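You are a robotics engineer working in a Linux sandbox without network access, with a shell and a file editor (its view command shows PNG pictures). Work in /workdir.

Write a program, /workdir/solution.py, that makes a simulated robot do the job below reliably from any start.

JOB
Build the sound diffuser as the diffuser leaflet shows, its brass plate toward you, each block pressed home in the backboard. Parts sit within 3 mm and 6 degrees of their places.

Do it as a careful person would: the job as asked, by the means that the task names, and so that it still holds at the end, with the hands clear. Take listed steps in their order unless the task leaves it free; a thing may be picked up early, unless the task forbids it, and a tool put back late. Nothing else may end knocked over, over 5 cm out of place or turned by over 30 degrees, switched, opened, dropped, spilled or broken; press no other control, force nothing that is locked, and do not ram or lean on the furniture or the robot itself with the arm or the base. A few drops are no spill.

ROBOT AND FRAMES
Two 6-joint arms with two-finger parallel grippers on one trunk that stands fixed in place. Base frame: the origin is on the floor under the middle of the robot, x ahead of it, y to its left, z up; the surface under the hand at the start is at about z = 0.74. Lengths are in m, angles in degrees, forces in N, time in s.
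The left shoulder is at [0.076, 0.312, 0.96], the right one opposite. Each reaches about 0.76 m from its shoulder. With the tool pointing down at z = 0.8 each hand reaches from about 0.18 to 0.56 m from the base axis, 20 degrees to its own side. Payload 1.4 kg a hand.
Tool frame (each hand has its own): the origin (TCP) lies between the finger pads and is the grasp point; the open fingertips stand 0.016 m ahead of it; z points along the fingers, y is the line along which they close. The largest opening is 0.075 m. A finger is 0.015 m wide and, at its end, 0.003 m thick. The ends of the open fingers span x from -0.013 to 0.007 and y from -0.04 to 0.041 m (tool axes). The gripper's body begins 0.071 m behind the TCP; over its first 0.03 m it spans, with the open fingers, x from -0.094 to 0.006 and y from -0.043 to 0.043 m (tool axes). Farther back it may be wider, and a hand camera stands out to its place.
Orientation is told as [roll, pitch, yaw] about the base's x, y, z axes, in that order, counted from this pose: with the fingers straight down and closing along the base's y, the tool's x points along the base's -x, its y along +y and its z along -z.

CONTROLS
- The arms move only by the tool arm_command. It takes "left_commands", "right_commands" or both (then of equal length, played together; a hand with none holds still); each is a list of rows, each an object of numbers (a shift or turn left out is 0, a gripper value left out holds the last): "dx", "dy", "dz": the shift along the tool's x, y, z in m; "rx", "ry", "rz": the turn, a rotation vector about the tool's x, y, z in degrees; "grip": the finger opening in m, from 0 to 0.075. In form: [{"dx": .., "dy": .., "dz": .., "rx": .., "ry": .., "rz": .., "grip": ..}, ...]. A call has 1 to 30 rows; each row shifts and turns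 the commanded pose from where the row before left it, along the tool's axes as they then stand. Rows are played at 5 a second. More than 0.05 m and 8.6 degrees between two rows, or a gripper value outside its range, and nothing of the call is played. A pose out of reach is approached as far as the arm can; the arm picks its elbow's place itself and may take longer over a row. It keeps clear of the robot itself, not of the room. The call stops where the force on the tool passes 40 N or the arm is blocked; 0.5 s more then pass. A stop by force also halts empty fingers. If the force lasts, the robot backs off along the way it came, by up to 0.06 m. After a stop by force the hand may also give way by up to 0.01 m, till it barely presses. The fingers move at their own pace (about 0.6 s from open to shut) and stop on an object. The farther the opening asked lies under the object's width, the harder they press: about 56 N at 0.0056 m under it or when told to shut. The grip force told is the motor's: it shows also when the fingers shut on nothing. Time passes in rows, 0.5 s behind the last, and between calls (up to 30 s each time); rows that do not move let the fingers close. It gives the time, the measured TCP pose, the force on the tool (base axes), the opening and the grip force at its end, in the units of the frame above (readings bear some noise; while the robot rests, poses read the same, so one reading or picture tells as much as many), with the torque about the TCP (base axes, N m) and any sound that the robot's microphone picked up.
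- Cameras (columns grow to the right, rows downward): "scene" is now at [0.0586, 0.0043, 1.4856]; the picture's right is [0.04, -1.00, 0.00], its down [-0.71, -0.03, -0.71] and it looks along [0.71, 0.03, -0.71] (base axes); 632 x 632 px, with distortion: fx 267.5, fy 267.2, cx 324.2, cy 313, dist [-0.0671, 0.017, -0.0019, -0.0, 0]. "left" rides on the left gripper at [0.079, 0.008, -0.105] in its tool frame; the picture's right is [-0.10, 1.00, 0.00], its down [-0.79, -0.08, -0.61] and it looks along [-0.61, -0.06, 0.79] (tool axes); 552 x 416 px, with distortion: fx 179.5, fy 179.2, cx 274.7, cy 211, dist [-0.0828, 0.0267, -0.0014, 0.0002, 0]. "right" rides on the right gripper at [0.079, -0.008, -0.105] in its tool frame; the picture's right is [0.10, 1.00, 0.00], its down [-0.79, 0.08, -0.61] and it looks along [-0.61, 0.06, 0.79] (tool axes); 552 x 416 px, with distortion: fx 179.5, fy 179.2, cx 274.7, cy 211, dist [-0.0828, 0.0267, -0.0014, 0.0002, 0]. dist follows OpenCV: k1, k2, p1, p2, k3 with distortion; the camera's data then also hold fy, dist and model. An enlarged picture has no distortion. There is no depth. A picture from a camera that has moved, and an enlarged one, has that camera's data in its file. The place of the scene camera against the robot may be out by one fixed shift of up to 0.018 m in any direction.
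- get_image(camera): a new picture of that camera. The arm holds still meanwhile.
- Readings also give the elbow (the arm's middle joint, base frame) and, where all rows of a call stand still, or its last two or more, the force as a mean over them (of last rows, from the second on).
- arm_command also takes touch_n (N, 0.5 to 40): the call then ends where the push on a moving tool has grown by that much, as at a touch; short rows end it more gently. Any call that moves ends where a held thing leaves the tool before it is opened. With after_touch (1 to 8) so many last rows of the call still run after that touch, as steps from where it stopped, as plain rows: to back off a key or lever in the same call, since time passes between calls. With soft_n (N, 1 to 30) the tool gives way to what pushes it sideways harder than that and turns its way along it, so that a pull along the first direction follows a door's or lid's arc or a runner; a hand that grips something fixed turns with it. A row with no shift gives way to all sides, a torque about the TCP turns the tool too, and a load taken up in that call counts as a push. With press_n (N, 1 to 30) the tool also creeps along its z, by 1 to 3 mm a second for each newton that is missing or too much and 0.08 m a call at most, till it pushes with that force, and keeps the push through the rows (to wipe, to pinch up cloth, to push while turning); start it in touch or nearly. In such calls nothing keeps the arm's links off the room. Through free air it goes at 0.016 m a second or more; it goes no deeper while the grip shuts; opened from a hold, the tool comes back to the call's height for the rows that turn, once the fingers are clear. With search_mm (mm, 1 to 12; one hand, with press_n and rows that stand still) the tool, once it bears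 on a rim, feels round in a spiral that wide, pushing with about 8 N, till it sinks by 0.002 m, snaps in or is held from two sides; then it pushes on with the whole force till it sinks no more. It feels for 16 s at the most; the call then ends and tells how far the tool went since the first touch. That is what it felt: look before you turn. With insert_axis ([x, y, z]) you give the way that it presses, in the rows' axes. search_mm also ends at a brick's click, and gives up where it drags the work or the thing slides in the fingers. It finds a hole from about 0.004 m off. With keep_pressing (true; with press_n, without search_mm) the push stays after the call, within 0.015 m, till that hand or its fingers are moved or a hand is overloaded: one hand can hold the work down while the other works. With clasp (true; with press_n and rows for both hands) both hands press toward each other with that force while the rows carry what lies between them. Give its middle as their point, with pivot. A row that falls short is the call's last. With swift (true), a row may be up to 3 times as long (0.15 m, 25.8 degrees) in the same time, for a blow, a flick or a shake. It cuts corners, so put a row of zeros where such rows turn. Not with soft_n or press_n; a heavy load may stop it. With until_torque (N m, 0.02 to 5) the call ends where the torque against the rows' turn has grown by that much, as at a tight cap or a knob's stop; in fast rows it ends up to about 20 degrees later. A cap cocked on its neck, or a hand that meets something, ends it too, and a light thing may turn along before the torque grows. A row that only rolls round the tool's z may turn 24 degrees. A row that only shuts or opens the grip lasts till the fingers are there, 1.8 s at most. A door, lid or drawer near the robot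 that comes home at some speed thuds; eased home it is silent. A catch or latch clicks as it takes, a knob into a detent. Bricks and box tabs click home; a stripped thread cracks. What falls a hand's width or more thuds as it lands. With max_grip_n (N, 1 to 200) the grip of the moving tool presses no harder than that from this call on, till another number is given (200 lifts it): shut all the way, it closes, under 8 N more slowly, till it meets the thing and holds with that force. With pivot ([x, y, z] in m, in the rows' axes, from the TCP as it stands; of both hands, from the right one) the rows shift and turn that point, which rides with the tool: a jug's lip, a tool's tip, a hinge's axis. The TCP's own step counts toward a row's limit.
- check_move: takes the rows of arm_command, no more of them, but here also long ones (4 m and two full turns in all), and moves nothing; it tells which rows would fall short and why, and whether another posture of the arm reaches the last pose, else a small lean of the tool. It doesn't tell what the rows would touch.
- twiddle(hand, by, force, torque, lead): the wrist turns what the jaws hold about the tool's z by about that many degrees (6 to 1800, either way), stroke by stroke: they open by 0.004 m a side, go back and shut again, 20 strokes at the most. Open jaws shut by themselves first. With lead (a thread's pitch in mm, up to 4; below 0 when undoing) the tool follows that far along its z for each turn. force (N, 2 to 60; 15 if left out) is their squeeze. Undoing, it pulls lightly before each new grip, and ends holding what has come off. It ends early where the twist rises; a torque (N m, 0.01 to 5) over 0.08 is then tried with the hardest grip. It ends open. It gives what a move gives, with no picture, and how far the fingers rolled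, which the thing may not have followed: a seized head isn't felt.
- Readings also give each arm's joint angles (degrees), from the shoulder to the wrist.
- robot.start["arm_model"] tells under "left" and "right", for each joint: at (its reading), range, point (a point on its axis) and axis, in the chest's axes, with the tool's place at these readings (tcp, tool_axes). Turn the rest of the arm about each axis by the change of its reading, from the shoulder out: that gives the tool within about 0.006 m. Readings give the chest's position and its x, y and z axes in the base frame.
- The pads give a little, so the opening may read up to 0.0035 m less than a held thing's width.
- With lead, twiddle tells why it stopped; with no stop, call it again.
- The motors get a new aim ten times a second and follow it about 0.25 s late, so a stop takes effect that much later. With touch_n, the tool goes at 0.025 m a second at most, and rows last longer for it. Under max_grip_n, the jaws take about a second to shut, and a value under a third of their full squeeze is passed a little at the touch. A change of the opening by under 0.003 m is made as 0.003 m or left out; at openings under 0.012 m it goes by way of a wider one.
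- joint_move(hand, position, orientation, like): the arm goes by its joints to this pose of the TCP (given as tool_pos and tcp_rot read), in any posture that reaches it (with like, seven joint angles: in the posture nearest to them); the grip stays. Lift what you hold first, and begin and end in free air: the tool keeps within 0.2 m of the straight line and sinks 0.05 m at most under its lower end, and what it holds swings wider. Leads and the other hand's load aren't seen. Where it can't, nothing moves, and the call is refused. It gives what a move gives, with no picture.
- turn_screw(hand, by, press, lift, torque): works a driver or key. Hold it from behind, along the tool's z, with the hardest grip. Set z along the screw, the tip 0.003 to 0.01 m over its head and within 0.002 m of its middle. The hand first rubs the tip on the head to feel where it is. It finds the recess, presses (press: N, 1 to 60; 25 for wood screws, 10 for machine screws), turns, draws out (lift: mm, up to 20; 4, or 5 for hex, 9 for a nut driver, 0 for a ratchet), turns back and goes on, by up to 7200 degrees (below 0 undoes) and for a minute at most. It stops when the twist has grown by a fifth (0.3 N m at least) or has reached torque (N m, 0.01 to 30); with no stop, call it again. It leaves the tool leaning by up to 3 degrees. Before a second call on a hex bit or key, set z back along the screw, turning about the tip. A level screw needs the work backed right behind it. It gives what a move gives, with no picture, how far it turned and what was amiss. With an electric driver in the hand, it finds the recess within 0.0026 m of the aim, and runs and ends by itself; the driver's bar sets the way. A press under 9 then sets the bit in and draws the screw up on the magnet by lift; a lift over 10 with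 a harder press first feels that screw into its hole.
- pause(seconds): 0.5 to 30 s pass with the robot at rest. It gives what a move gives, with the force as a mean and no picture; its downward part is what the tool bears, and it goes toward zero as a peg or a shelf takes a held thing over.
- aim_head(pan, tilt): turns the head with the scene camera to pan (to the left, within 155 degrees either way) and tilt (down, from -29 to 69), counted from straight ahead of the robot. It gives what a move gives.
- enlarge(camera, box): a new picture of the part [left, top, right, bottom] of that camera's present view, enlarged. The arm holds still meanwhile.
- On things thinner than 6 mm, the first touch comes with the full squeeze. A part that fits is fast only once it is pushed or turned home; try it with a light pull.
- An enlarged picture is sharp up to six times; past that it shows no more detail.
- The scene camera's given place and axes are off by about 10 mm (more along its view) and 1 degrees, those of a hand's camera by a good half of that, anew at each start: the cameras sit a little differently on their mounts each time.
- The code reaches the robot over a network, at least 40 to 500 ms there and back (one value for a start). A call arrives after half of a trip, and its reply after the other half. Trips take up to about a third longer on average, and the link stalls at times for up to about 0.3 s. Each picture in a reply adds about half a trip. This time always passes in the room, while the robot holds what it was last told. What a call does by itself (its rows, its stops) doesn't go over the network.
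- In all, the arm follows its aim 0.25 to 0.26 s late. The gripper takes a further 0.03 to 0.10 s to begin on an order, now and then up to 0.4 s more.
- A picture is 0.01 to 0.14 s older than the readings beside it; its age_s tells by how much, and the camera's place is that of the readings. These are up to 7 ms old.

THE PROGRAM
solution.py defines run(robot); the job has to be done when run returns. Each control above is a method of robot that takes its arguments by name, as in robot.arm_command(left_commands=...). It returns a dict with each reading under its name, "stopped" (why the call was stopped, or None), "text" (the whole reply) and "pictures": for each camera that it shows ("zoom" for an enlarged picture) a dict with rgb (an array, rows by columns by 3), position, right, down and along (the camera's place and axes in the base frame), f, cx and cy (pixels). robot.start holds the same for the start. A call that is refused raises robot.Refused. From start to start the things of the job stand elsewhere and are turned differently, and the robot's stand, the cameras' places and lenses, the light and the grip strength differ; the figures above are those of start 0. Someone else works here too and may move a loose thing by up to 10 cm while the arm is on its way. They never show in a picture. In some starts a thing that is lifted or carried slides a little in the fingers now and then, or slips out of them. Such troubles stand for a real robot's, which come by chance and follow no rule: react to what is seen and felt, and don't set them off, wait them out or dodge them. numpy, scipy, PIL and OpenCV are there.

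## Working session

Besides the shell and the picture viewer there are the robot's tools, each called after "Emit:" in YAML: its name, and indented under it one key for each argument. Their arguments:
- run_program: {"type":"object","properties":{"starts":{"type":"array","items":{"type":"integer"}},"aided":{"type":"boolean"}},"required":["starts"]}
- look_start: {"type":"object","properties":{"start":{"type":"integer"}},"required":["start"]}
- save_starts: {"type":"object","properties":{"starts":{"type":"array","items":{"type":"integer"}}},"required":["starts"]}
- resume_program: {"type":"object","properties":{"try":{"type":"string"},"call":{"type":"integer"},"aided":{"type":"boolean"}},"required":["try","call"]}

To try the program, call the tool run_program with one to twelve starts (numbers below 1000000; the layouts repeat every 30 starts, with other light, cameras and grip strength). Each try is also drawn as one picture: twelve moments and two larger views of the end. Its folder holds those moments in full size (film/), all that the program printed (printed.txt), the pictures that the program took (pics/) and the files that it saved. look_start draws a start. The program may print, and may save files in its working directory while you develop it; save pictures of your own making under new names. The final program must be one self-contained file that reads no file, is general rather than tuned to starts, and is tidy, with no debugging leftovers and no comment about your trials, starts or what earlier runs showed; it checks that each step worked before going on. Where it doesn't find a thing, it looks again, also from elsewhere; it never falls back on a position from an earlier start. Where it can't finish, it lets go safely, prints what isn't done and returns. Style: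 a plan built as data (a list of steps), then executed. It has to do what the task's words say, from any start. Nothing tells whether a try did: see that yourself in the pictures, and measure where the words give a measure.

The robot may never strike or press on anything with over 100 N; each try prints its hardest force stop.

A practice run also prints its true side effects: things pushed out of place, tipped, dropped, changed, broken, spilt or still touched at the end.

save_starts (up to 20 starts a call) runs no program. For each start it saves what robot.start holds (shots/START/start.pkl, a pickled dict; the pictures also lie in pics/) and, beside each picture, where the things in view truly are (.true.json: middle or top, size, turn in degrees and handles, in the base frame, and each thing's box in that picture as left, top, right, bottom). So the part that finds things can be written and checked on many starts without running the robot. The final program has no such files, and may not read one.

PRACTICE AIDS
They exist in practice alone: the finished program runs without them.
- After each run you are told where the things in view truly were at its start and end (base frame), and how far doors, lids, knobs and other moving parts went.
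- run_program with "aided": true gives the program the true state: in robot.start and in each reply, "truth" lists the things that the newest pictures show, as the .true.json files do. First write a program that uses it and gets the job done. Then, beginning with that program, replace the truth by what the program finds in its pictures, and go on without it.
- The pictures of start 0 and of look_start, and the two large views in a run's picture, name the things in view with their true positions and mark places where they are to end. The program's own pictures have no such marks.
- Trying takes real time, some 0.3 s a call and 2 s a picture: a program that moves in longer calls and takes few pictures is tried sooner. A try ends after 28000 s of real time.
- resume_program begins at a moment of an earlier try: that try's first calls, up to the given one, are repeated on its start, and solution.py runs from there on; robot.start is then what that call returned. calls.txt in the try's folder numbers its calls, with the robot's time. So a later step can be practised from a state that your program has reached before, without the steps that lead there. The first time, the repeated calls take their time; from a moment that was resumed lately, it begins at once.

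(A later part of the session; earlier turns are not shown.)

Emit:
run_program:
  starts: [0,4,13,18]
  aided: true

```text
start 0: the program ran to its end; ended at 482 s after 360 calls; force stops 0; side effects: none; picture: runs/022_start0/film.png
truly, at the start (base frame, m): short block middle [0.45, 0.22, 0.768], turned -93.0 degrees; tall block middle [0.61, -0.29, 0.793], turned -93.0 degrees; medium block middle [0.53, -0.215, 0.781], turned -91.0 degrees; tall block middle [0.51, 0.295, 0.793], turned -90.0 degrees; short block middle [0.45, -0.215, 0.768], turned -89.0 degrees; medium block middle [0.45, 0.145, 0.781], turned -83.0 degrees; extra tall block middle [0.53, 0.22, 0.806], turned -86.0 degrees; short block middle [0.53, 0.145, 0.768], turned -88.0 degrees; extra tall block middle [0.51, -0.365, 0.806], turned -83.0 degrees; tall block middle [0.45, -0.29, 0.793], turned -94.0 degrees; short block middle [0.61, 0.145, 0.768], turned -95.0 degrees; extra tall block middle [0.61, 0.22, 0.806], turned -88.0 degrees; medium block middle [0.61, -0.215, 0.781], turned -96.0 degrees; tall block middle [0.53, -0.29, 0.793], turned -97.0 degrees; reel deck zero button middle [0.258, 0.625, 0.894], slid to -0.0 (shut 0.0, open 0.002); reel deck stop button middle [0.216, 0.625, 0.894], slid to -0.0 (shut 0.0, open 0.002)
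truly, at the end (base frame, m): short block middle [0.477, 0.049, 0.779], turned -90.0 degrees; tall block middle [0.56, -0.119, 0.804], turned -90.0 degrees; medium block middle [0.477, -0.035, 0.791], turned -90.0 degrees; tall block middle [0.561, 0.049, 0.804], turned -90.0 degrees; short block middle [0.476, -0.119, 0.779], turned 0.0 degrees; medium block middle [0.519, 0.049, 0.791], turned -90.0 degrees; extra tall block middle [0.561, -0.035, 0.816], turned -90.0 degrees; short block middle [0.518, -0.077, 0.779], turned -89.0 degrees; extra tall block middle [0.518, -0.119, 0.816], turned -91.0 degrees; tall block middle [0.477, 0.007, 0.804], turned -91.0 degrees; extra tall block middle [0.519, 0.007, 0.816], turned -89.0 degrees; medium block middle [0.56, -0.077, 0.791], turned -90.0 degrees; tall block middle [0.476, -0.077, 0.804], turned -91.0 degrees; reel deck zero button middle [0.258, 0.625, 0.894], slid to -0.0 (shut 0.0, open 0.002); reel deck stop button middle [0.216, 0.625, 0.894], slid to -0.0 (shut 0.0, open 0.002); reel deck play button middle [0.174, 0.625, 0.894], slid to -0.0 (shut 0.0, open 0.002)
truly, parts that move: reel deck zero button slides from 0 (shut) to 2 (open) mm: -0 at the start, -0 to -0 on the way, -0 at the end; reel deck stop button slides from 0 (shut) to 2 (open) mm: -0 at the start, -0 to -0 on the way, -0 at the end; reel deck play button slides from 0 (shut) to 2 (open) mm: -0 at the start, -0 to -0 on the way, -0 at the end
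Seat the short block of row 3, column 5: the short block is not where it was
The diffuser is built.

start 4: the program ran to its end; ended at 205 s after 114 calls; force stops 0; side effects: none; picture: runs/022_start4/film.png
truly, at the start (base frame, m): short block middle [0.45, 0.22, 0.768], turned -93.0 degrees; tall block middle [0.61, -0.29, 0.793], turned -93.0 degrees; medium block middle [0.53, -0.215, 0.781], turned -91.0 degrees; tall block middle [0.51, 0.295, 0.793], turned -90.0 degrees; short block middle [0.45, -0.215, 0.768], turned -89.0 degrees; medium block middle [0.45, 0.145, 0.781], turned -83.0 degrees; extra tall block middle [0.53, 0.22, 0.806], turned -86.0 degrees; short block middle [0.53, 0.145, 0.768], turned -88.0 degrees; extra tall block middle [0.51, -0.365, 0.806], turned -83.0 degrees; tall block middle [0.45, -0.29, 0.793], turned -94.0 degrees; short block middle [0.61, 0.145, 0.768], turned -95.0 degrees; extra tall block middle [0.61, 0.22, 0.806], turned -88.0 degrees; medium block middle [0.61, -0.215, 0.781], turned -96.0 degrees; tall block middle [0.53, -0.29, 0.793], turned -97.0 degrees; reel deck zero button middle [0.258, 0.625, 0.894], slid to -0.0 (shut 0.0, open 0.002); reel deck stop button middle [0.216, 0.625, 0.894], slid to -0.0 (shut 0.0, open 0.002)
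truly, at the end (base frame, m): short block middle [0.559, 0.008, 0.779], turned -90.0 degrees; tall block middle [0.61, -0.29, 0.793], turned -93.0 degrees; medium block middle [0.53, -0.215, 0.781], turned -91.0 degrees; tall block middle [0.51, 0.295, 0.793], turned -90.0 degrees; short block middle [0.474, 0.049, 0.779], turned -90.0 degrees; medium block middle [0.45, 0.145, 0.781], turned -83.0 degrees; extra tall block middle [0.522, 0.219, 0.807], turned -86.0 degrees; short block middle [0.617, 0.168, 0.768], turned -86.0 degrees; extra tall block middle [0.51, -0.365, 0.806], turned -83.0 degrees; tall block middle [0.45, -0.29, 0.793], turned -94.0 degrees; short block middle [0.517, -0.076, 0.779], turned -89.0 degrees; extra tall block middle [0.329, 0.382, 0.796], turned -91.0 degrees; medium block middle [0.61, -0.215, 0.781], turned -96.0 degrees; tall block middle [0.53, -0.29, 0.793], turned -97.0 degrees; diffuser tray middle [0.56, -0.035, 0.751], turned -90.0 degrees; diffuser backboard middle [0.517, -0.034, 0.761], turned -90.0 degrees
truly, parts that move: reel deck zero button slides from 0 (shut) to 2 (open) mm: -0 at the start, -0 to -0 on the way, -0 at the end; reel deck stop button slides from 0 (shut) to 2 (open) mm: -0 at the start, -0 to -0 on the way, -0 at the end
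Seat the short block of row 3, column 1: the short block is not where it was
Seat the short block of row 3, column 5: the left hand's picture does not show the things where they were
Seat the short block of row 3, column 5: the left arm does not reach [0.618 0.18  0.897]
Seat the short block of row 3, column 5: the left arm does not reach [0.618 0.18  0.897]
Seat the short block of row 3, column 5: the left arm does not reach [0.618 0.18  0.897]
Seat the short block of row 3, column 5: the left arm does not reach [0.618 0.18  0.897]
Seat the short block of row 3, column 5: the left arm does not reach [0.618 0.18  0.897]
Seat the short block of row 3, column 5: the left arm does not reach [0.618 0.18  0.897]
Seat the short block of row 3, column 5: the left arm does not reach [0.618 0.18  0.897]
Seat the short block of row 3, column 5: the left arm does not reach [0.618 0.18  0.897]
Seat the short block of row 3, column 5: the left arm does not reach [0.618 0.18  0.897]
Seat the short block of row 3, column 5: the left arm does not reach [0.618 0.18  0.897]
Seat the short block of row 3, column 5: the left arm does not reach [0.618 0.18  0.897]
Let go: the left arm does not reach [0.618 0.18  0.897]
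Let go: the left arm does not reach [0.618 0.18  0.897]
Let go: the left arm does not reach [0.618 0.18  0.897]
Not done: Seat the short block of row 3, column 5; Seat the medium block of row 1, column 4; Seat the medium block of row 2, column 1; Seat the medium block of row 3, column 3; Seat the tall block of row 1, column 1; Seat the tall block of row 1, column 5; Seat the tall block of row 3, column 2; Seat the tall block of row 3, column 4; Seat the extra tall block of row 1, column 3; Seat the extra tall block of row 2, column 2; Seat the extra tall block of row 2, column 5; Move the hands clear; Check the diffuser

start 13: the program ran to its end; ended at 498 s after 362 calls; force stops 0; side effects: none; picture: runs/022_start13/film.png
truly, at the start (base frame, m): short block middle [0.45, 0.22, 0.768], turned -93.0 degrees; tall block middle [0.61, -0.29, 0.793], turned -93.0 degrees; medium block middle [0.53, -0.215, 0.781], turned -91.0 degrees; tall block middle [0.51, 0.295, 0.793], turned -90.0 degrees; short block middle [0.45, -0.215, 0.768], turned -89.0 degrees; medium block middle [0.45, 0.145, 0.781], turned -83.0 degrees; extra tall block middle [0.53, 0.22, 0.806], turned -86.0 degrees; short block middle [0.53, 0.145, 0.768], turned -88.0 degrees; extra tall block middle [0.51, -0.365, 0.806], turned -83.0 degrees; tall block middle [0.45, -0.29, 0.793], turned -94.0 degrees; short block middle [0.61, 0.145, 0.768], turned -95.0 degrees; extra tall block middle [0.61, 0.22, 0.806], turned -88.0 degrees; medium block middle [0.61, -0.215, 0.781], turned -96.0 degrees; tall block middle [0.53, -0.29, 0.793], turned -97.0 degrees; reel deck zero button middle [0.258, 0.625, 0.894], slid to -0.0 (shut 0.0, open 0.002); reel deck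 stop button middle [0.216, 0.625, 0.894], slid to -0.0 (shut 0.0, open 0.002)
truly, at the end (base frame, m): short block middle [0.475, 0.049, 0.779], turned -90.0 degrees; tall block middle [0.476, -0.077, 0.804], turned -90.0 degrees; medium block middle [0.475, -0.035, 0.791], turned -90.0 degrees; tall block middle [0.559, 0.05, 0.804], turned -90.0 degrees; short block middle [0.476, -0.119, 0.779], turned -90.0 degrees; medium block middle [0.517, 0.049, 0.791], turned -90.0 degrees; extra tall block middle [0.517, 0.007, 0.816], turned -89.0 degrees; short block middle [0.518, -0.077, 0.779], turned -89.0 degrees; extra tall block middle [0.518, -0.119, 0.816], turned -90.0 degrees; tall block middle [0.475, 0.007, 0.804], turned -90.0 degrees; extra tall block middle [0.559, -0.034, 0.816], turned -89.0 degrees; medium block middle [0.56, -0.076, 0.791], turned -90.0 degrees; tall block middle [0.56, -0.118, 0.804], turned -90.0 degrees; reel deck zero button middle [0.258, 0.625, 0.894], slid to -0.0 (shut 0.0, open 0.002); reel deck stop button middle [0.216, 0.625, 0.894], slid to -0.0 (shut 0.0, open 0.002); reel deck play button middle [0.174, 0.625, 0.894], slid to -0.0 (shut 0.0, open 0.002)
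truly, parts that move: reel deck zero button slides from 0 (shut) to 2 (open) mm: -0 at the start, -0 to -0 on the way, -0 at the end; reel deck stop button slides from 0 (shut) to 2 (open) mm: -0 at the start, -0 to -0 on the way, -0 at the end; reel deck play button slides from 0 (shut) to 2 (open) mm: -0 at the start, -0 to -0 on the way, -0 at the end
The diffuser is built.

start 18: the program ran to its end; ended at 257 s after 157 calls; force stops 0; side effects: diffuser board is still touched; diffuser block4 is still touched; picture: runs/022_start18/film.png
truly, at the start (base frame, m): short block middle [0.45, 0.22, 0.768], turned -93.0 degrees; tall block middle [0.61, -0.29, 0.793], turned -93.0 degrees; medium block middle [0.53, -0.215, 0.781], turned -91.0 degrees; tall block middle [0.51, 0.295, 0.793], turned -90.0 degrees; short block middle [0.45, -0.215, 0.768], turned -89.0 degrees; medium block middle [0.45, 0.145, 0.781], turned -83.0 degrees; extra tall block middle [0.53, 0.22, 0.806], turned -86.0 degrees; short block middle [0.53, 0.145, 0.768], turned -88.0 degrees; extra tall block middle [0.51, -0.365, 0.806], turned -83.0 degrees; tall block middle [0.45, -0.29, 0.793], turned -94.0 degrees; short block middle [0.61, 0.145, 0.768], turned -95.0 degrees; extra tall block middle [0.61, 0.22, 0.806], turned -88.0 degrees; medium block middle [0.61, -0.215, 0.781], turned -96.0 degrees; tall block middle [0.53, -0.29, 0.793], turned -97.0 degrees; diffuser backboard middle [0.52, -0.035, 0.761], turned -90.0 degrees; diffuser tray middle [0.56, -0.035, 0.751], turned -90.0 degrees
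truly, at the end (base frame, m): short block middle [0.45, 0.22, 0.768], turned -93.0 degrees; tall block middle [0.67, -0.293, 0.77], turned -95.0 degrees; medium block middle [0.557, -0.216, 0.78], turned -94.0 degrees; tall block middle [0.51, 0.295, 0.793], turned -90.0 degrees; short block middle [0.503, -0.134, 0.794], turned -89.0 degrees; medium block middle [0.45, 0.145, 0.781], turned -83.0 degrees; extra tall block middle [0.53, 0.22, 0.806], turned -86.0 degrees; short block middle [0.322, -0.09, 0.758], turned -94.0 degrees; extra tall block middle [0.51, -0.365, 0.806], turned -83.0 degrees; tall block middle [0.45, -0.29, 0.793], turned -93.0 degrees; short block middle [0.559, 0.009, 0.778], turned -88.0 degrees; extra tall block middle [0.61, 0.22, 0.806], turned -88.0 degrees; medium block middle [0.614, -0.216, 0.781], turned -94.0 degrees; tall block middle [0.58, -0.293, 0.77], turned -90.0 degrees; diffuser backboard middle [0.519, -0.035, 0.761], turned -88.0 degrees; diffuser tray middle [0.56, -0.035, 0.751], turned -90.0 degrees
truly, parts that move: reel deck stop button slides from 0 (shut) to 2 (open) mm: -0 at the start, -0 to -0 on the way, -0 at the end; reel deck zero button slides from 0 (shut) to 2 (open) mm: -0 at the start, -0 to -0 on the way, -0 at the end
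Seat the short block of row 2, column 4: the short block has slipped out of the left hand
Seat the short block of row 2, column 4: the fingers did not close on the short block
Seat the short block of row 2, column 4: the fingers did not close on the short block
Seat the short block of row 2, column 4: the tall block is not where it was
Seat the short block of row 2, column 4: the right arm does not reach [ 0.512 -0.134  0.803]
Seat the short block of row 2, column 4: the right arm does not reach [ 0.512 -0.134  0.803]
Seat the short block of row 2, column 4: the right arm does not reach [ 0.512 -0.134  0.803]
Seat the short block of row 2, column 4: the right arm does not reach [ 0.512 -0.134  0.803]
Seat the short block of row 2, column 4: the right arm does not reach [ 0.512 -0.134  0.803]
Seat the short block of row 2, column 4: the right arm does not reach [ 0.512 -0.134  0.803]
Seat the short block of row 2, column 4: the right arm does not reach [ 0.512 -0.134  0.803]
Seat the short block of row 2, column 4: the right arm does not reach [ 0.512 -0.134  0.803]
Let go: there is no place to put the short block down
Let go: there is no place to put the short block down
Let go: there is no place to put the short block down
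Not done: Seat the short block of row 2, column 4; Seat the short block of row 3, column 1; Seat the short block of row 3, column 5; Seat the medium block of row 1, column 4; Seat the medium block of row 2, column 1; Seat the medium block of row 3, column 3; Seat the tall block of row 1, column 1; Seat the tall block of row 1, column 5; Seat the tall block of row 3, column 2; Seat the tall block of row 3, column 4; Seat the extra tall block of row 1, column 3; Seat the extra tall block of row 2, column 2; Seat the extra tall block of row 2, column 5; Move the hands clear; Check the diffuser
```

```bash
cd /workdir; cat dev/show.sh; grep -n -v '  move\|  look\|  push\|  grip' runs/022_start4/log.txt | cut -c1-420 | head -80
```

```text
#!/bin/sh
# show.sh run from to
awk -v a=$2 -v b=$3 '{n=substr($0,2,4)+0} n>=a && n<=b' /workdir/runs/$1/log.txt | grep -v "    load" | sed 's/tcp-in-block/tib/; s/held //; s/gap 0.0 //; s/low \[\] //; s/(left hand).*//; s/(right hand).*//; s/  */ /g; s/\[ /[/g' | cut -c1-${4:-190}
3:[   7    4.7]  find_loose 5.2s [('t', 456, -291, 762, -4), ('e', 528, 224, 762, 5), ('e', 517, -365, 762, 7), ('m', 612, -211, 762, 82), ('t', 535, -289, 762, 83), ('m', 448, 148, 762, 10), ('e', 606, 225, 762, 2), ('t', 614, -287, 762, -3), ('m', 534, -213, 762, -1), ('s', 528, 149, 762, 3), ('s', 447, 223, 762, 0), ('s', 607, 151, 762, -1), ('s', 454, -215, 762, 0), ('t', 506, 299, 762, 1)]
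4:[   7    4.7] survey 7.1s board [520.2 -33.  772. ] 0.9 [('t', 456, -291, 762, -4), ('e', 528, 224, 762, 5), ('e', 517, -365, 762, 7), ('m', 612, -211, 762, 82), ('t', 535, -289, 762, 83), ('m', 448, 148, 762, 10), ('e', 606, 225, 762, 2), ('t', 614, -287, 762, -3), ('m', 534, -213, 762, -1), ('s', 528, 149, 762, 3), ('s', 447, 223, 762, 0), ('s', 607, 151, 762, -1), ('s', 454, -215, 762, 0), ('t', 506, 299, 762, 1
5:[   7    4.7] calibrate
11:[  13   22.4] calibrate
17:[  19   31.3] search_by_hand
18:[  19   31.3] choose ('short', (0, 1)) 0.2s left ('s', 446, 222, 762, -1) yaw -1 slant 35 z [0.57, -0.01, -0.82] tib [-5.  0. 23.] open 0.052 cost 0.0
19:[  19   31.3] pick
26:[  25   40.6] lower
35:[  33   55.3] press
36:[  34   59.5]    !! arm_command ['heard: snap'] 
40:[  36   61.9] choose ('short', (1, 3)) 0.1s left ('s', 611, 149, 762, -4) yaw -4 slant 35 z [0.57, -0.04, -0.82] tib [-5.  0. 23.] open 0.052 cost 0.0
41:[  36   61.9] pick
49:[  43   71.9] lower
60:[  54   90.8] ODD diffuser backboard [0.517, -0.034, 0.761] -90.0
62:[  54   90.8] press
63:[  55   94.9]    !! arm_command ['heard: snap'] 
67:[  57   97.3] choose ('short', (2, 0)) 0.1s left ('s', 530, 147, 762, 2) yaw 2 slant 20 z [0.34, 0.01, -0.94] tib [-5.  0. 23.] open 0.052 cost 0.0
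68:[  57   97.3] pick
73:[  62  104.4] ODD short block [0.617, 0.168, 0.768] yaw -86.0 tilt 0
74:[  62  104.4] PRINT Seat the short block of row 3, column 1: the short block is not where it was
75:[  62  104.4] regroup
78:[  67  110.4]  find_loose 2.9s [('s', 613, 173, 762, 6)]
79:[  67  110.4] survey 3.2s board [517.6 -32.2 772. ] 1.1 [('t', 455, -290, 762, -4), ('e', 529, 222, 762, 5), ('e', 517, -364, 762, 8), ('m', 615, -213, 762, 84), ('t', 535, -289, 762, 83), ('m', 451, 146, 762, 8), ('e', 609, 223, 762, 3), ('t', 614, -287, 762, -4), ('m', 535, -215, 762, -1), ('s', 454, -215, 762, 0), ('t', 508, 297, 762, 1), ('s', 613, 173, 762, 6)] lacking {}
80:[  67  110.4] search_by_hand
81:[  67  110.4] choose ('short', (2, 0)) 0.1s right ('s', 454, -215, 762, 0) yaw 0 slant 30 z [0.5, 0.0, -0.87] tib [-5.  0. 23.] open 0.052 cost 0.0
82:[  67  110.4] pick
89:[  73  123.6] lower
104:[  87  150.6] press
105:[  88  154.1]    !! arm_command ['heard: snap'] 
109:[  90  156.5] choose ('short', (2, 4)) 0.0s none
110:[  90  156.5] set_right
111:[  90  156.5] take_to_move ('s', 614, 172, 762, 6) 0.5s none
112:[  90  156.5] set_right
113:[  90  156.5] take_to_move ('e', 606, 223, 762, 2) 2.2s left ('e', 606, 223, 762, 2) yaw 2 slant 35 z [0.57, 0.02, -0.82] tib [-4.   0.  93.2] open 0.055999999999999994 cost 2.0
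118:[  94  168.5]  find_loose 1.1s [('e', 606, 223, 762, 2)]
119:[  94  168.5] examine 1.4s ('e', 606, 223, 762, 2) -> ('e', 606, 223, 762, 2) 
120:[  94  168.5] choose ('short', (2, 4)) 0.0s none
121:[  94  168.5] set_right
122:[  94  168.5] take_to_move ('s', 615, 172, 762, 6) 0.4s none
123:[  94  168.5] set_right
124:[  94  168.5] take_to_move ('e', 606, 223, 762, 2) 2.4s left ('e', 606, 223, 762, 2) yaw 2 slant 35 z [0.57, 0.02, -0.82] tib [-4.   0.  93.2] open 0.055999999999999994 cost 2.1
125:[  94  168.5] pick
132:[ 100  180.0] put_down
144:[ 111  198.4] put at ('e', 329, 387, 752, 1)
145:[ 111  198.4] choose ('short', (2, 4)) 0.0s left ('s', 616, 173, 762, 5) yaw -85 slant 45 z [0.07, -0.7, -0.71] tib [-5.  0. 23.] open 0.052 cost 0.0
146:[ 111  198.4] pick
149:[ 114  204.2] ODD extra tall block [0.521, 0.219, 0.807] yaw -86.0 tilt 9
150:[ 114  204.2] ODD extra tall block [0.329, 0.382, 0.796] yaw -91.0 tilt 0
151:[ 114  204.2] PRINT Seat the short block of row 3, column 5: the left hand's picture does not show the things where they were
152:[ 114  204.2] regroup
153:[ 114  204.2] PRINT Seat the short block of row 3, column 5: the left arm does not reach [0.618 0.18  0.897]
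154:[ 114  204.2] regroup
155:[ 114  204.2] PRINT Seat the short block of row 3, column 5: the left arm does not reach [0.618 0.18  0.897]
156:[ 114  204.2] regroup
157:[ 114  204.2] PRINT Seat the short block of row 3, column 5: the left arm does not reach [0.618 0.18  0.897]
158:[ 114  204.2] regroup
159:[ 114  204.2] PRINT Seat the short block of row 3, column 5: the left arm does not reach [0.618 0.18  0.897]
160:[ 114  204.2] regroup
161:[ 114  204.2] PRINT Seat the short block of row 3, column 5: the left arm does not reach [0.618 0.18  0.897]
162:[ 114  204.2] regroup
163:[ 114  204.2] PRINT Seat the short block of row 3, column 5: the left arm does not reach [0.618 0.18  0.897]
164:[ 114  204.2] regroup
165:[ 114  204.2] PRINT Seat the short block of row 3, column 5: the left arm does not reach [0.618 0.18  0.897]
166:[ 114  204.2] regroup
167:[ 114  204.2] PRINT Seat the short block of row 3, column 5: the left arm does not reach [0.618 0.18  0.897]
168:[ 114  204.2] regroup
169:[ 114  204.2] PRINT Seat the short block of row 3, column 5: the left arm does not reach [0.618 0.18  0.897]
170:[ 114  204.2] regroup
171:[ 114  204.2] PRINT Seat the short block of row 3, column 5: the left arm does not reach [0.618 0.18  0.897]
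172:[ 114  204.2] regroup
173:[ 114  204.2] PRINT Seat the short block of row 3, column 5: the left arm does not reach [0.618 0.18  0.897]
174:[ 114  204.2] give_up
175:[ 114  204.2] PRINT Let go: the left arm does not reach [0.618 0.18  0.897]
176:[ 114  204.2] PRINT Let go: the left arm does not reach [0.618 0.18  0.897]
177:[ 114  204.2] PRINT Let go: the left arm does not reach [0.618 0.18  0.897]
178:[ 114  204.2] PRINT Not done: Seat the short block of row 3, column 5; Seat the medium block of row 1, column 4; Seat the medium block of row 2, column 1; Seat the medium block of row 3, column 3; Seat the tall block of row 1, column 1; Seat the tall block of row 1, column 5; Seat the tall block of row 3, column 2; Seat the tall block of row 3, column 4; Seat the extra tall block of row 1, column 3; Seat the extr
```

```bash
cd /workdir; grep -v '  move\|  look\|  push\|  grip' runs/022_start18/log.txt | cut -c1-520 | head -80
```

```text
[   7    5.5]  find_loose 5.0s [('t', 444, -299, 762, -4), ('t', 523, -298, 762, 82), ('e', 520, 215, 762, 5), ('t', 603, -296, 762, -3), ('e', 598, 216, 762, 2), ('e', 505, -374, 762, 7), ('m', 439, 140, 762, 8), ('m', 521, -222, 762, -1), ('m', 600, -220, 762, -6), ('s', 519, 141, 762, 3), ('s', 598, 141, 762, -1), ('t', 499, 291, 762, 3), ('s', 439, 216, 762, 0), ('s', 442, -223, 762, 0)]
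[   7    5.5] survey 6.8s board [510.  -41.7 772. ] 0.5 [('t', 444, -299, 762, -4), ('t', 523, -298, 762, 82), ('e', 520, 215, 762, 5), ('t', 603, -296, 762, -3), ('e', 598, 216, 762, 2), ('e', 505, -374, 762, 7), ('m', 439, 140, 762, 8), ('m', 521, -222, 762, -1), ('m', 600, -220, 762, -6), ('s', 519, 141, 762, 3), ('s', 598, 141, 762, -1), ('t', 499, 291, 762, 3), ('s', 439, 216, 762, 0), ('s', 442, -223, 762, 0)] lacking {}
[   7    5.5] calibrate
[  13   23.5] calibrate
[  18   31.3] search_by_hand
[  18   31.3] choose ('short', (0, 1)) 0.2s left ('s', 599, 140, 762, -1) yaw -1 slant 30 z [0.5, -0.01, -0.87] tib [-5.  0. 23.] open 0.052 cost 0.0
[  18   31.3] pick
[  24   41.7] lower
[  27   45.9]     LOAD 0.95 tib change [-1.4  0.1  3.9] [-0.   1.6  0. ]
[  38   63.9] press
[  39   68.0]    !! arm_command ['heard: snap'] 
[  41   70.4] choose ('short', (1, 3)) 0.1s left ('s', 521, 139, 762, 1) yaw 1 slant 35 z [0.57, 0.01, -0.82] tib [-5.  0. 23.] open 0.052 cost 0.0
[  41   70.4] pick
[  48   81.1] lower
[  49   82.7] PRINT Seat the short block of row 2, column 4: the short block has slipped out of the left hand
[  49   82.7] regroup
[  53   88.4] ODD short block [0.568, 0.143, 0.77] yaw -89.0 tilt 90
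[  55   88.4]  find_loose 2.7s [('s', 'FALLEN', [562, 139, 770], [1.0, 0.04, 0.0])]
[  55   88.4] survey 3.0s board [509.1 -41.4 772. ] 0.7 [('t', 443, -298, 762, -4), ('t', 523, -297, 762, 82), ('e', 520, 213, 762, 5), ('t', 602, -296, 762, -4), ('e', 600, 214, 762, 3), ('e', 504, -373, 762, 7), ('m', 440, 138, 762, 7), ('m', 522, -222, 762, -1), ('m', 603, -223, 762, -6), ('t', 499, 288, 762, 2), ('s', 439, 212, 762, -2), ('s', 442, -223, 762, 1), ('s', 'FALLEN', [562, 139, 770], [1.0, 0.04, 0.0])] lacking {}
[  55   88.4] search_by_hand
[  55   88.4] set_right
[  55   88.4] take_to_move ('s', 'FALLEN', [562, 139, 770], [1.0, 0.04, 0.0]) 0.3s left ('s', 'FALLEN', [562, 139, 770], [1.0, 0.04, 0.0]) yaw 3 slant 25 z [0.42, 0.02, -0.91] tib [-6.3 -0.   9.5] open 0.055999999999999994 cost 13.6
[  57   96.4]  find_loose 1.2s [('s', 'FALLEN', [563, 137, 770], [1.0, 0.02, 0.0])]
[  57   96.4] examine 1.6s ('s', 'FALLEN', [562, 139, 770], [1.0, 0.04, 0.0]) -> ('s', 'FALLEN', [563, 137, 770], [1.0, 0.02, 0.0]) 
[  57   96.4] set_right
[  57   96.4] take_to_move ('s', 'FALLEN', [563, 137, 770], [1.0, 0.02, 0.0]) 0.4s left ('s', 'FALLEN', [563, 137, 770], [1.0, 0.02, 0.0]) yaw 1 slant 25 z [0.42, 0.01, -0.91] tib [-11.8   0.    7. ] open 0.055999999999999994 cost 6.8
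[  57   96.4] pick
[  63  106.8] put_down
[  72  122.2] put at ('s', 'FALLEN', [325, -100, 760], [1.0, 0.01, 0.0])
[  72  122.2] set_right
[  72  122.2] take_to_move ('s', 'FALLEN', [325, -100, 760], [1.0, 0.01, 0.0]) 0.9s right ('s', 'FALLEN', [325, -100, 760], [1.0, 0.01, 0.0]) yaw 0 slant 5 z [0.09, 0.0, -1.0] tib [-7.   0.  11.9] open 0.055999999999999994 cost 1.5
[  72  122.2] pick
[  76  132.3] ODD short block [0.332, -0.09, 0.76] yaw -90.0 tilt 90
[  80  139.0] put_down
[  90  154.0] put at ('s', 'FALLEN', [325, -100, 760], [1.0, 0.01, 0.0])
[  90  154.0] set_right
[  90  154.0] take_to_move ('s', 'FALLEN', [325, -100, 760], [1.0, 0.01, 0.0]) 0.2s right ('s', 'FALLEN', [325, -100, 760], [1.0, 0.01, 0.0]) yaw -25 slant 35 z [-0.52, 0.24, -0.82] tib [-10.6  -0.   20. ] open 0.074 cost 23.2
[  90  154.0] pick
[  93  158.3] ODD short block [0.33, -0.09, 0.76] yaw -89.0 tilt 90
[ 100  168.2] PRINT Seat the short block of row 2, column 4: the fingers did not close on the short block
[ 100  168.2] regroup
[ 104  174.4] ODD short block [0.334, -0.081, 0.76] yaw -92.0 tilt 90
[ 106  174.4]  find_loose 2.9s [('s', 'FALLEN', [331, -90, 760], [1.0, -0.02, 0.0])]
[ 106  174.4] survey 3.1s board [509.1 -41.2 772. ] 0.7 [('t', 443, -299, 762, -4), ('t', 524, -299, 762, 83), ('e', 518, 214, 762, 4), ('t', 603, -296, 762, -4), ('e', 598, 213, 762, 2), ('e', 504, -375, 762, 7), ('m', 439, 139, 762, 8), ('m', 522, -223, 762, -1), ('m', 603, -223, 762, -6), ('t', 497, 289, 762, 2), ('s', 439, 213, 762, -2), ('s', 443, -223, 762, 1), ('s', 'FALLEN', [331, -90, 760], [1.0, -0.02, 0.0])] lacking {}
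[ 106  174.4] search_by_hand
[ 106  174.4] set_right
[ 106  174.4] take_to_move ('s', 'FALLEN', [331, -90, 760], [1.0, -0.02, 0.0]) 0.2s right ('s', 'FALLEN', [331, -90, 760], [1.0, -0.02, 0.0]) yaw -26 slant 35 z [-0.51, 0.25, -0.82] tib [-10.6   0.   20. ] open 0.074 cost 23.2
[ 108  182.2]  find_loose 1.0s [('s', 'FALLEN', [329, -90, 760], [1.0, -0.02, 0.0])]
[ 108  182.2] examine 1.0s ('s', 'FALLEN', [331, -90, 760], [1.0, -0.02, 0.0]) -> ('s', 'FALLEN', [329, -90, 760], [1.0, -0.02, 0.0]) 
[ 108  182.2] set_right
[ 108  182.2] take_to_move ('s', 'FALLEN', [329, -90, 760], [1.0, -0.02, 0.0]) 0.3s right ('s', 'FALLEN', [329, -90, 760], [1.0, -0.02, 0.0]) yaw -26 slant 35 z [-0.52, 0.25, -0.82] tib [-10.6   0.   20. ] open 0.074 cost 23.2
[ 108  182.2] pick
[ 117  194.8] PRINT Seat the short block of row 2, column 4: the fingers did not close on the short block
[ 117  194.8] regroup
[ 121  201.0] ODD short block [0.34, -0.07, 0.76] yaw -94.0 tilt 90
[ 123  201.0]  find_loose 2.9s [('s', 'FALLEN', [336, -80, 760], [1.0, -0.08, -0.0])]
[ 123  201.0] survey 3.2s board [509.1 -41.4 772. ] 0.7 [('t', 443, -299, 762, -4), ('t', 524, -299, 762, 83), ('e', 518, 214, 762, 4), ('t', 603, -296, 762, -4), ('e', 598, 213, 762, 2), ('e', 504, -375, 762, 7), ('m', 439, 139, 762, 8), ('m', 522, -223, 762, -1), ('m', 603, -223, 762, -6), ('t', 497, 289, 762, 2), ('s', 439, 213, 762, -2), ('s', 443, -223, 762, 1), ('s', 'FALLEN', [336, -80, 760], [1.0, -0.08, -0.0])] lacking {}
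[ 123  201.0] search_by_hand
[ 123  201.0] set_right
[ 123  201.0] take_to_move ('s', 'FALLEN', [336, -80, 760], [1.0, -0.08, -0.0]) 0.2s right ('s', 'FALLEN', [336, -80, 760], [1.0, -0.08, -0.0]) yaw -30 slant 35 z [-0.5, 0.28, -0.82] tib [-10.6  -0.   20. ] open 0.074 cost 23.2
[ 125  209.1]  find_loose 1.0s [('s', 'FALLEN', [335, -80, 760], [1.0, -0.07, -0.0])]
[ 125  209.1] examine 1.0s ('s', 'FALLEN', [336, -80, 760], [1.0, -0.08, -0.0]) -> ('s', 'FALLEN', [335, -80, 760], [1.0, -0.07, -0.0]) 
[ 125  209.1] set_right
[ 125  209.1] take_to_move ('s', 'FALLEN', [335, -80, 760], [1.0, -0.07, -0.0]) 0.2s right ('s', 'FALLEN', [335, -80, 760], [1.0, -0.07, -0.0]) yaw -29 slant 35 z [-0.5, 0.28, -0.82] tib [-10.6   0.   20. ] open 0.074 cost 23.2
[ 125  209.1] pick
[ 134  222.5] put_down
[ 137  228.4]     LOAD 0.87 tib change [7.4 0.1 5.5] [  0.1 -13.6  -0.2]
[ 144  238.1] put at ('s', 325, -100, 752, 0)
[ 144  238.1] choose ('short', (1, 3)) 0.1s right ('s', 443, -221, 762, 0) yaw 0 slant 25 z [0.42, 0.0, -0.91] tib [-5.  0. 23.] open 0.052 cost 0.0
[ 144  238.1] pick
[ 147  242.2] ODD short block [0.322, -0.09, 0.758] yaw -94.0 tilt 0
[ 149  244.6] ODD tall block [0.533, -0.289, 0.794] yaw -97.0 tilt 4
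[ 154  252.2] lower
[ 157  256.1] ODD tall block [0.67, -0.293, 0.77] yaw -95.0 tilt 90
[ 157  256.1] ODD medium block [0.557, -0.216, 0.78] yaw -94.0 tilt 49
[ 157  256.1] ODD medium block [0.614, -0.216, 0.781] yaw -94.0 tilt 1
[ 157  256.1] ODD tall block [0.58, -0.293, 0.77] yaw -90.0 tilt 90
[ 157  256.1] PRINT Seat the short block of row 2, column 4: the tall block is not where it was
[ 157  256.1] regroup
[ 157  256.1] PRINT Seat the short block of row 2, column 4: the right arm does not reach [ 0.512 -0.134  0.803]
```

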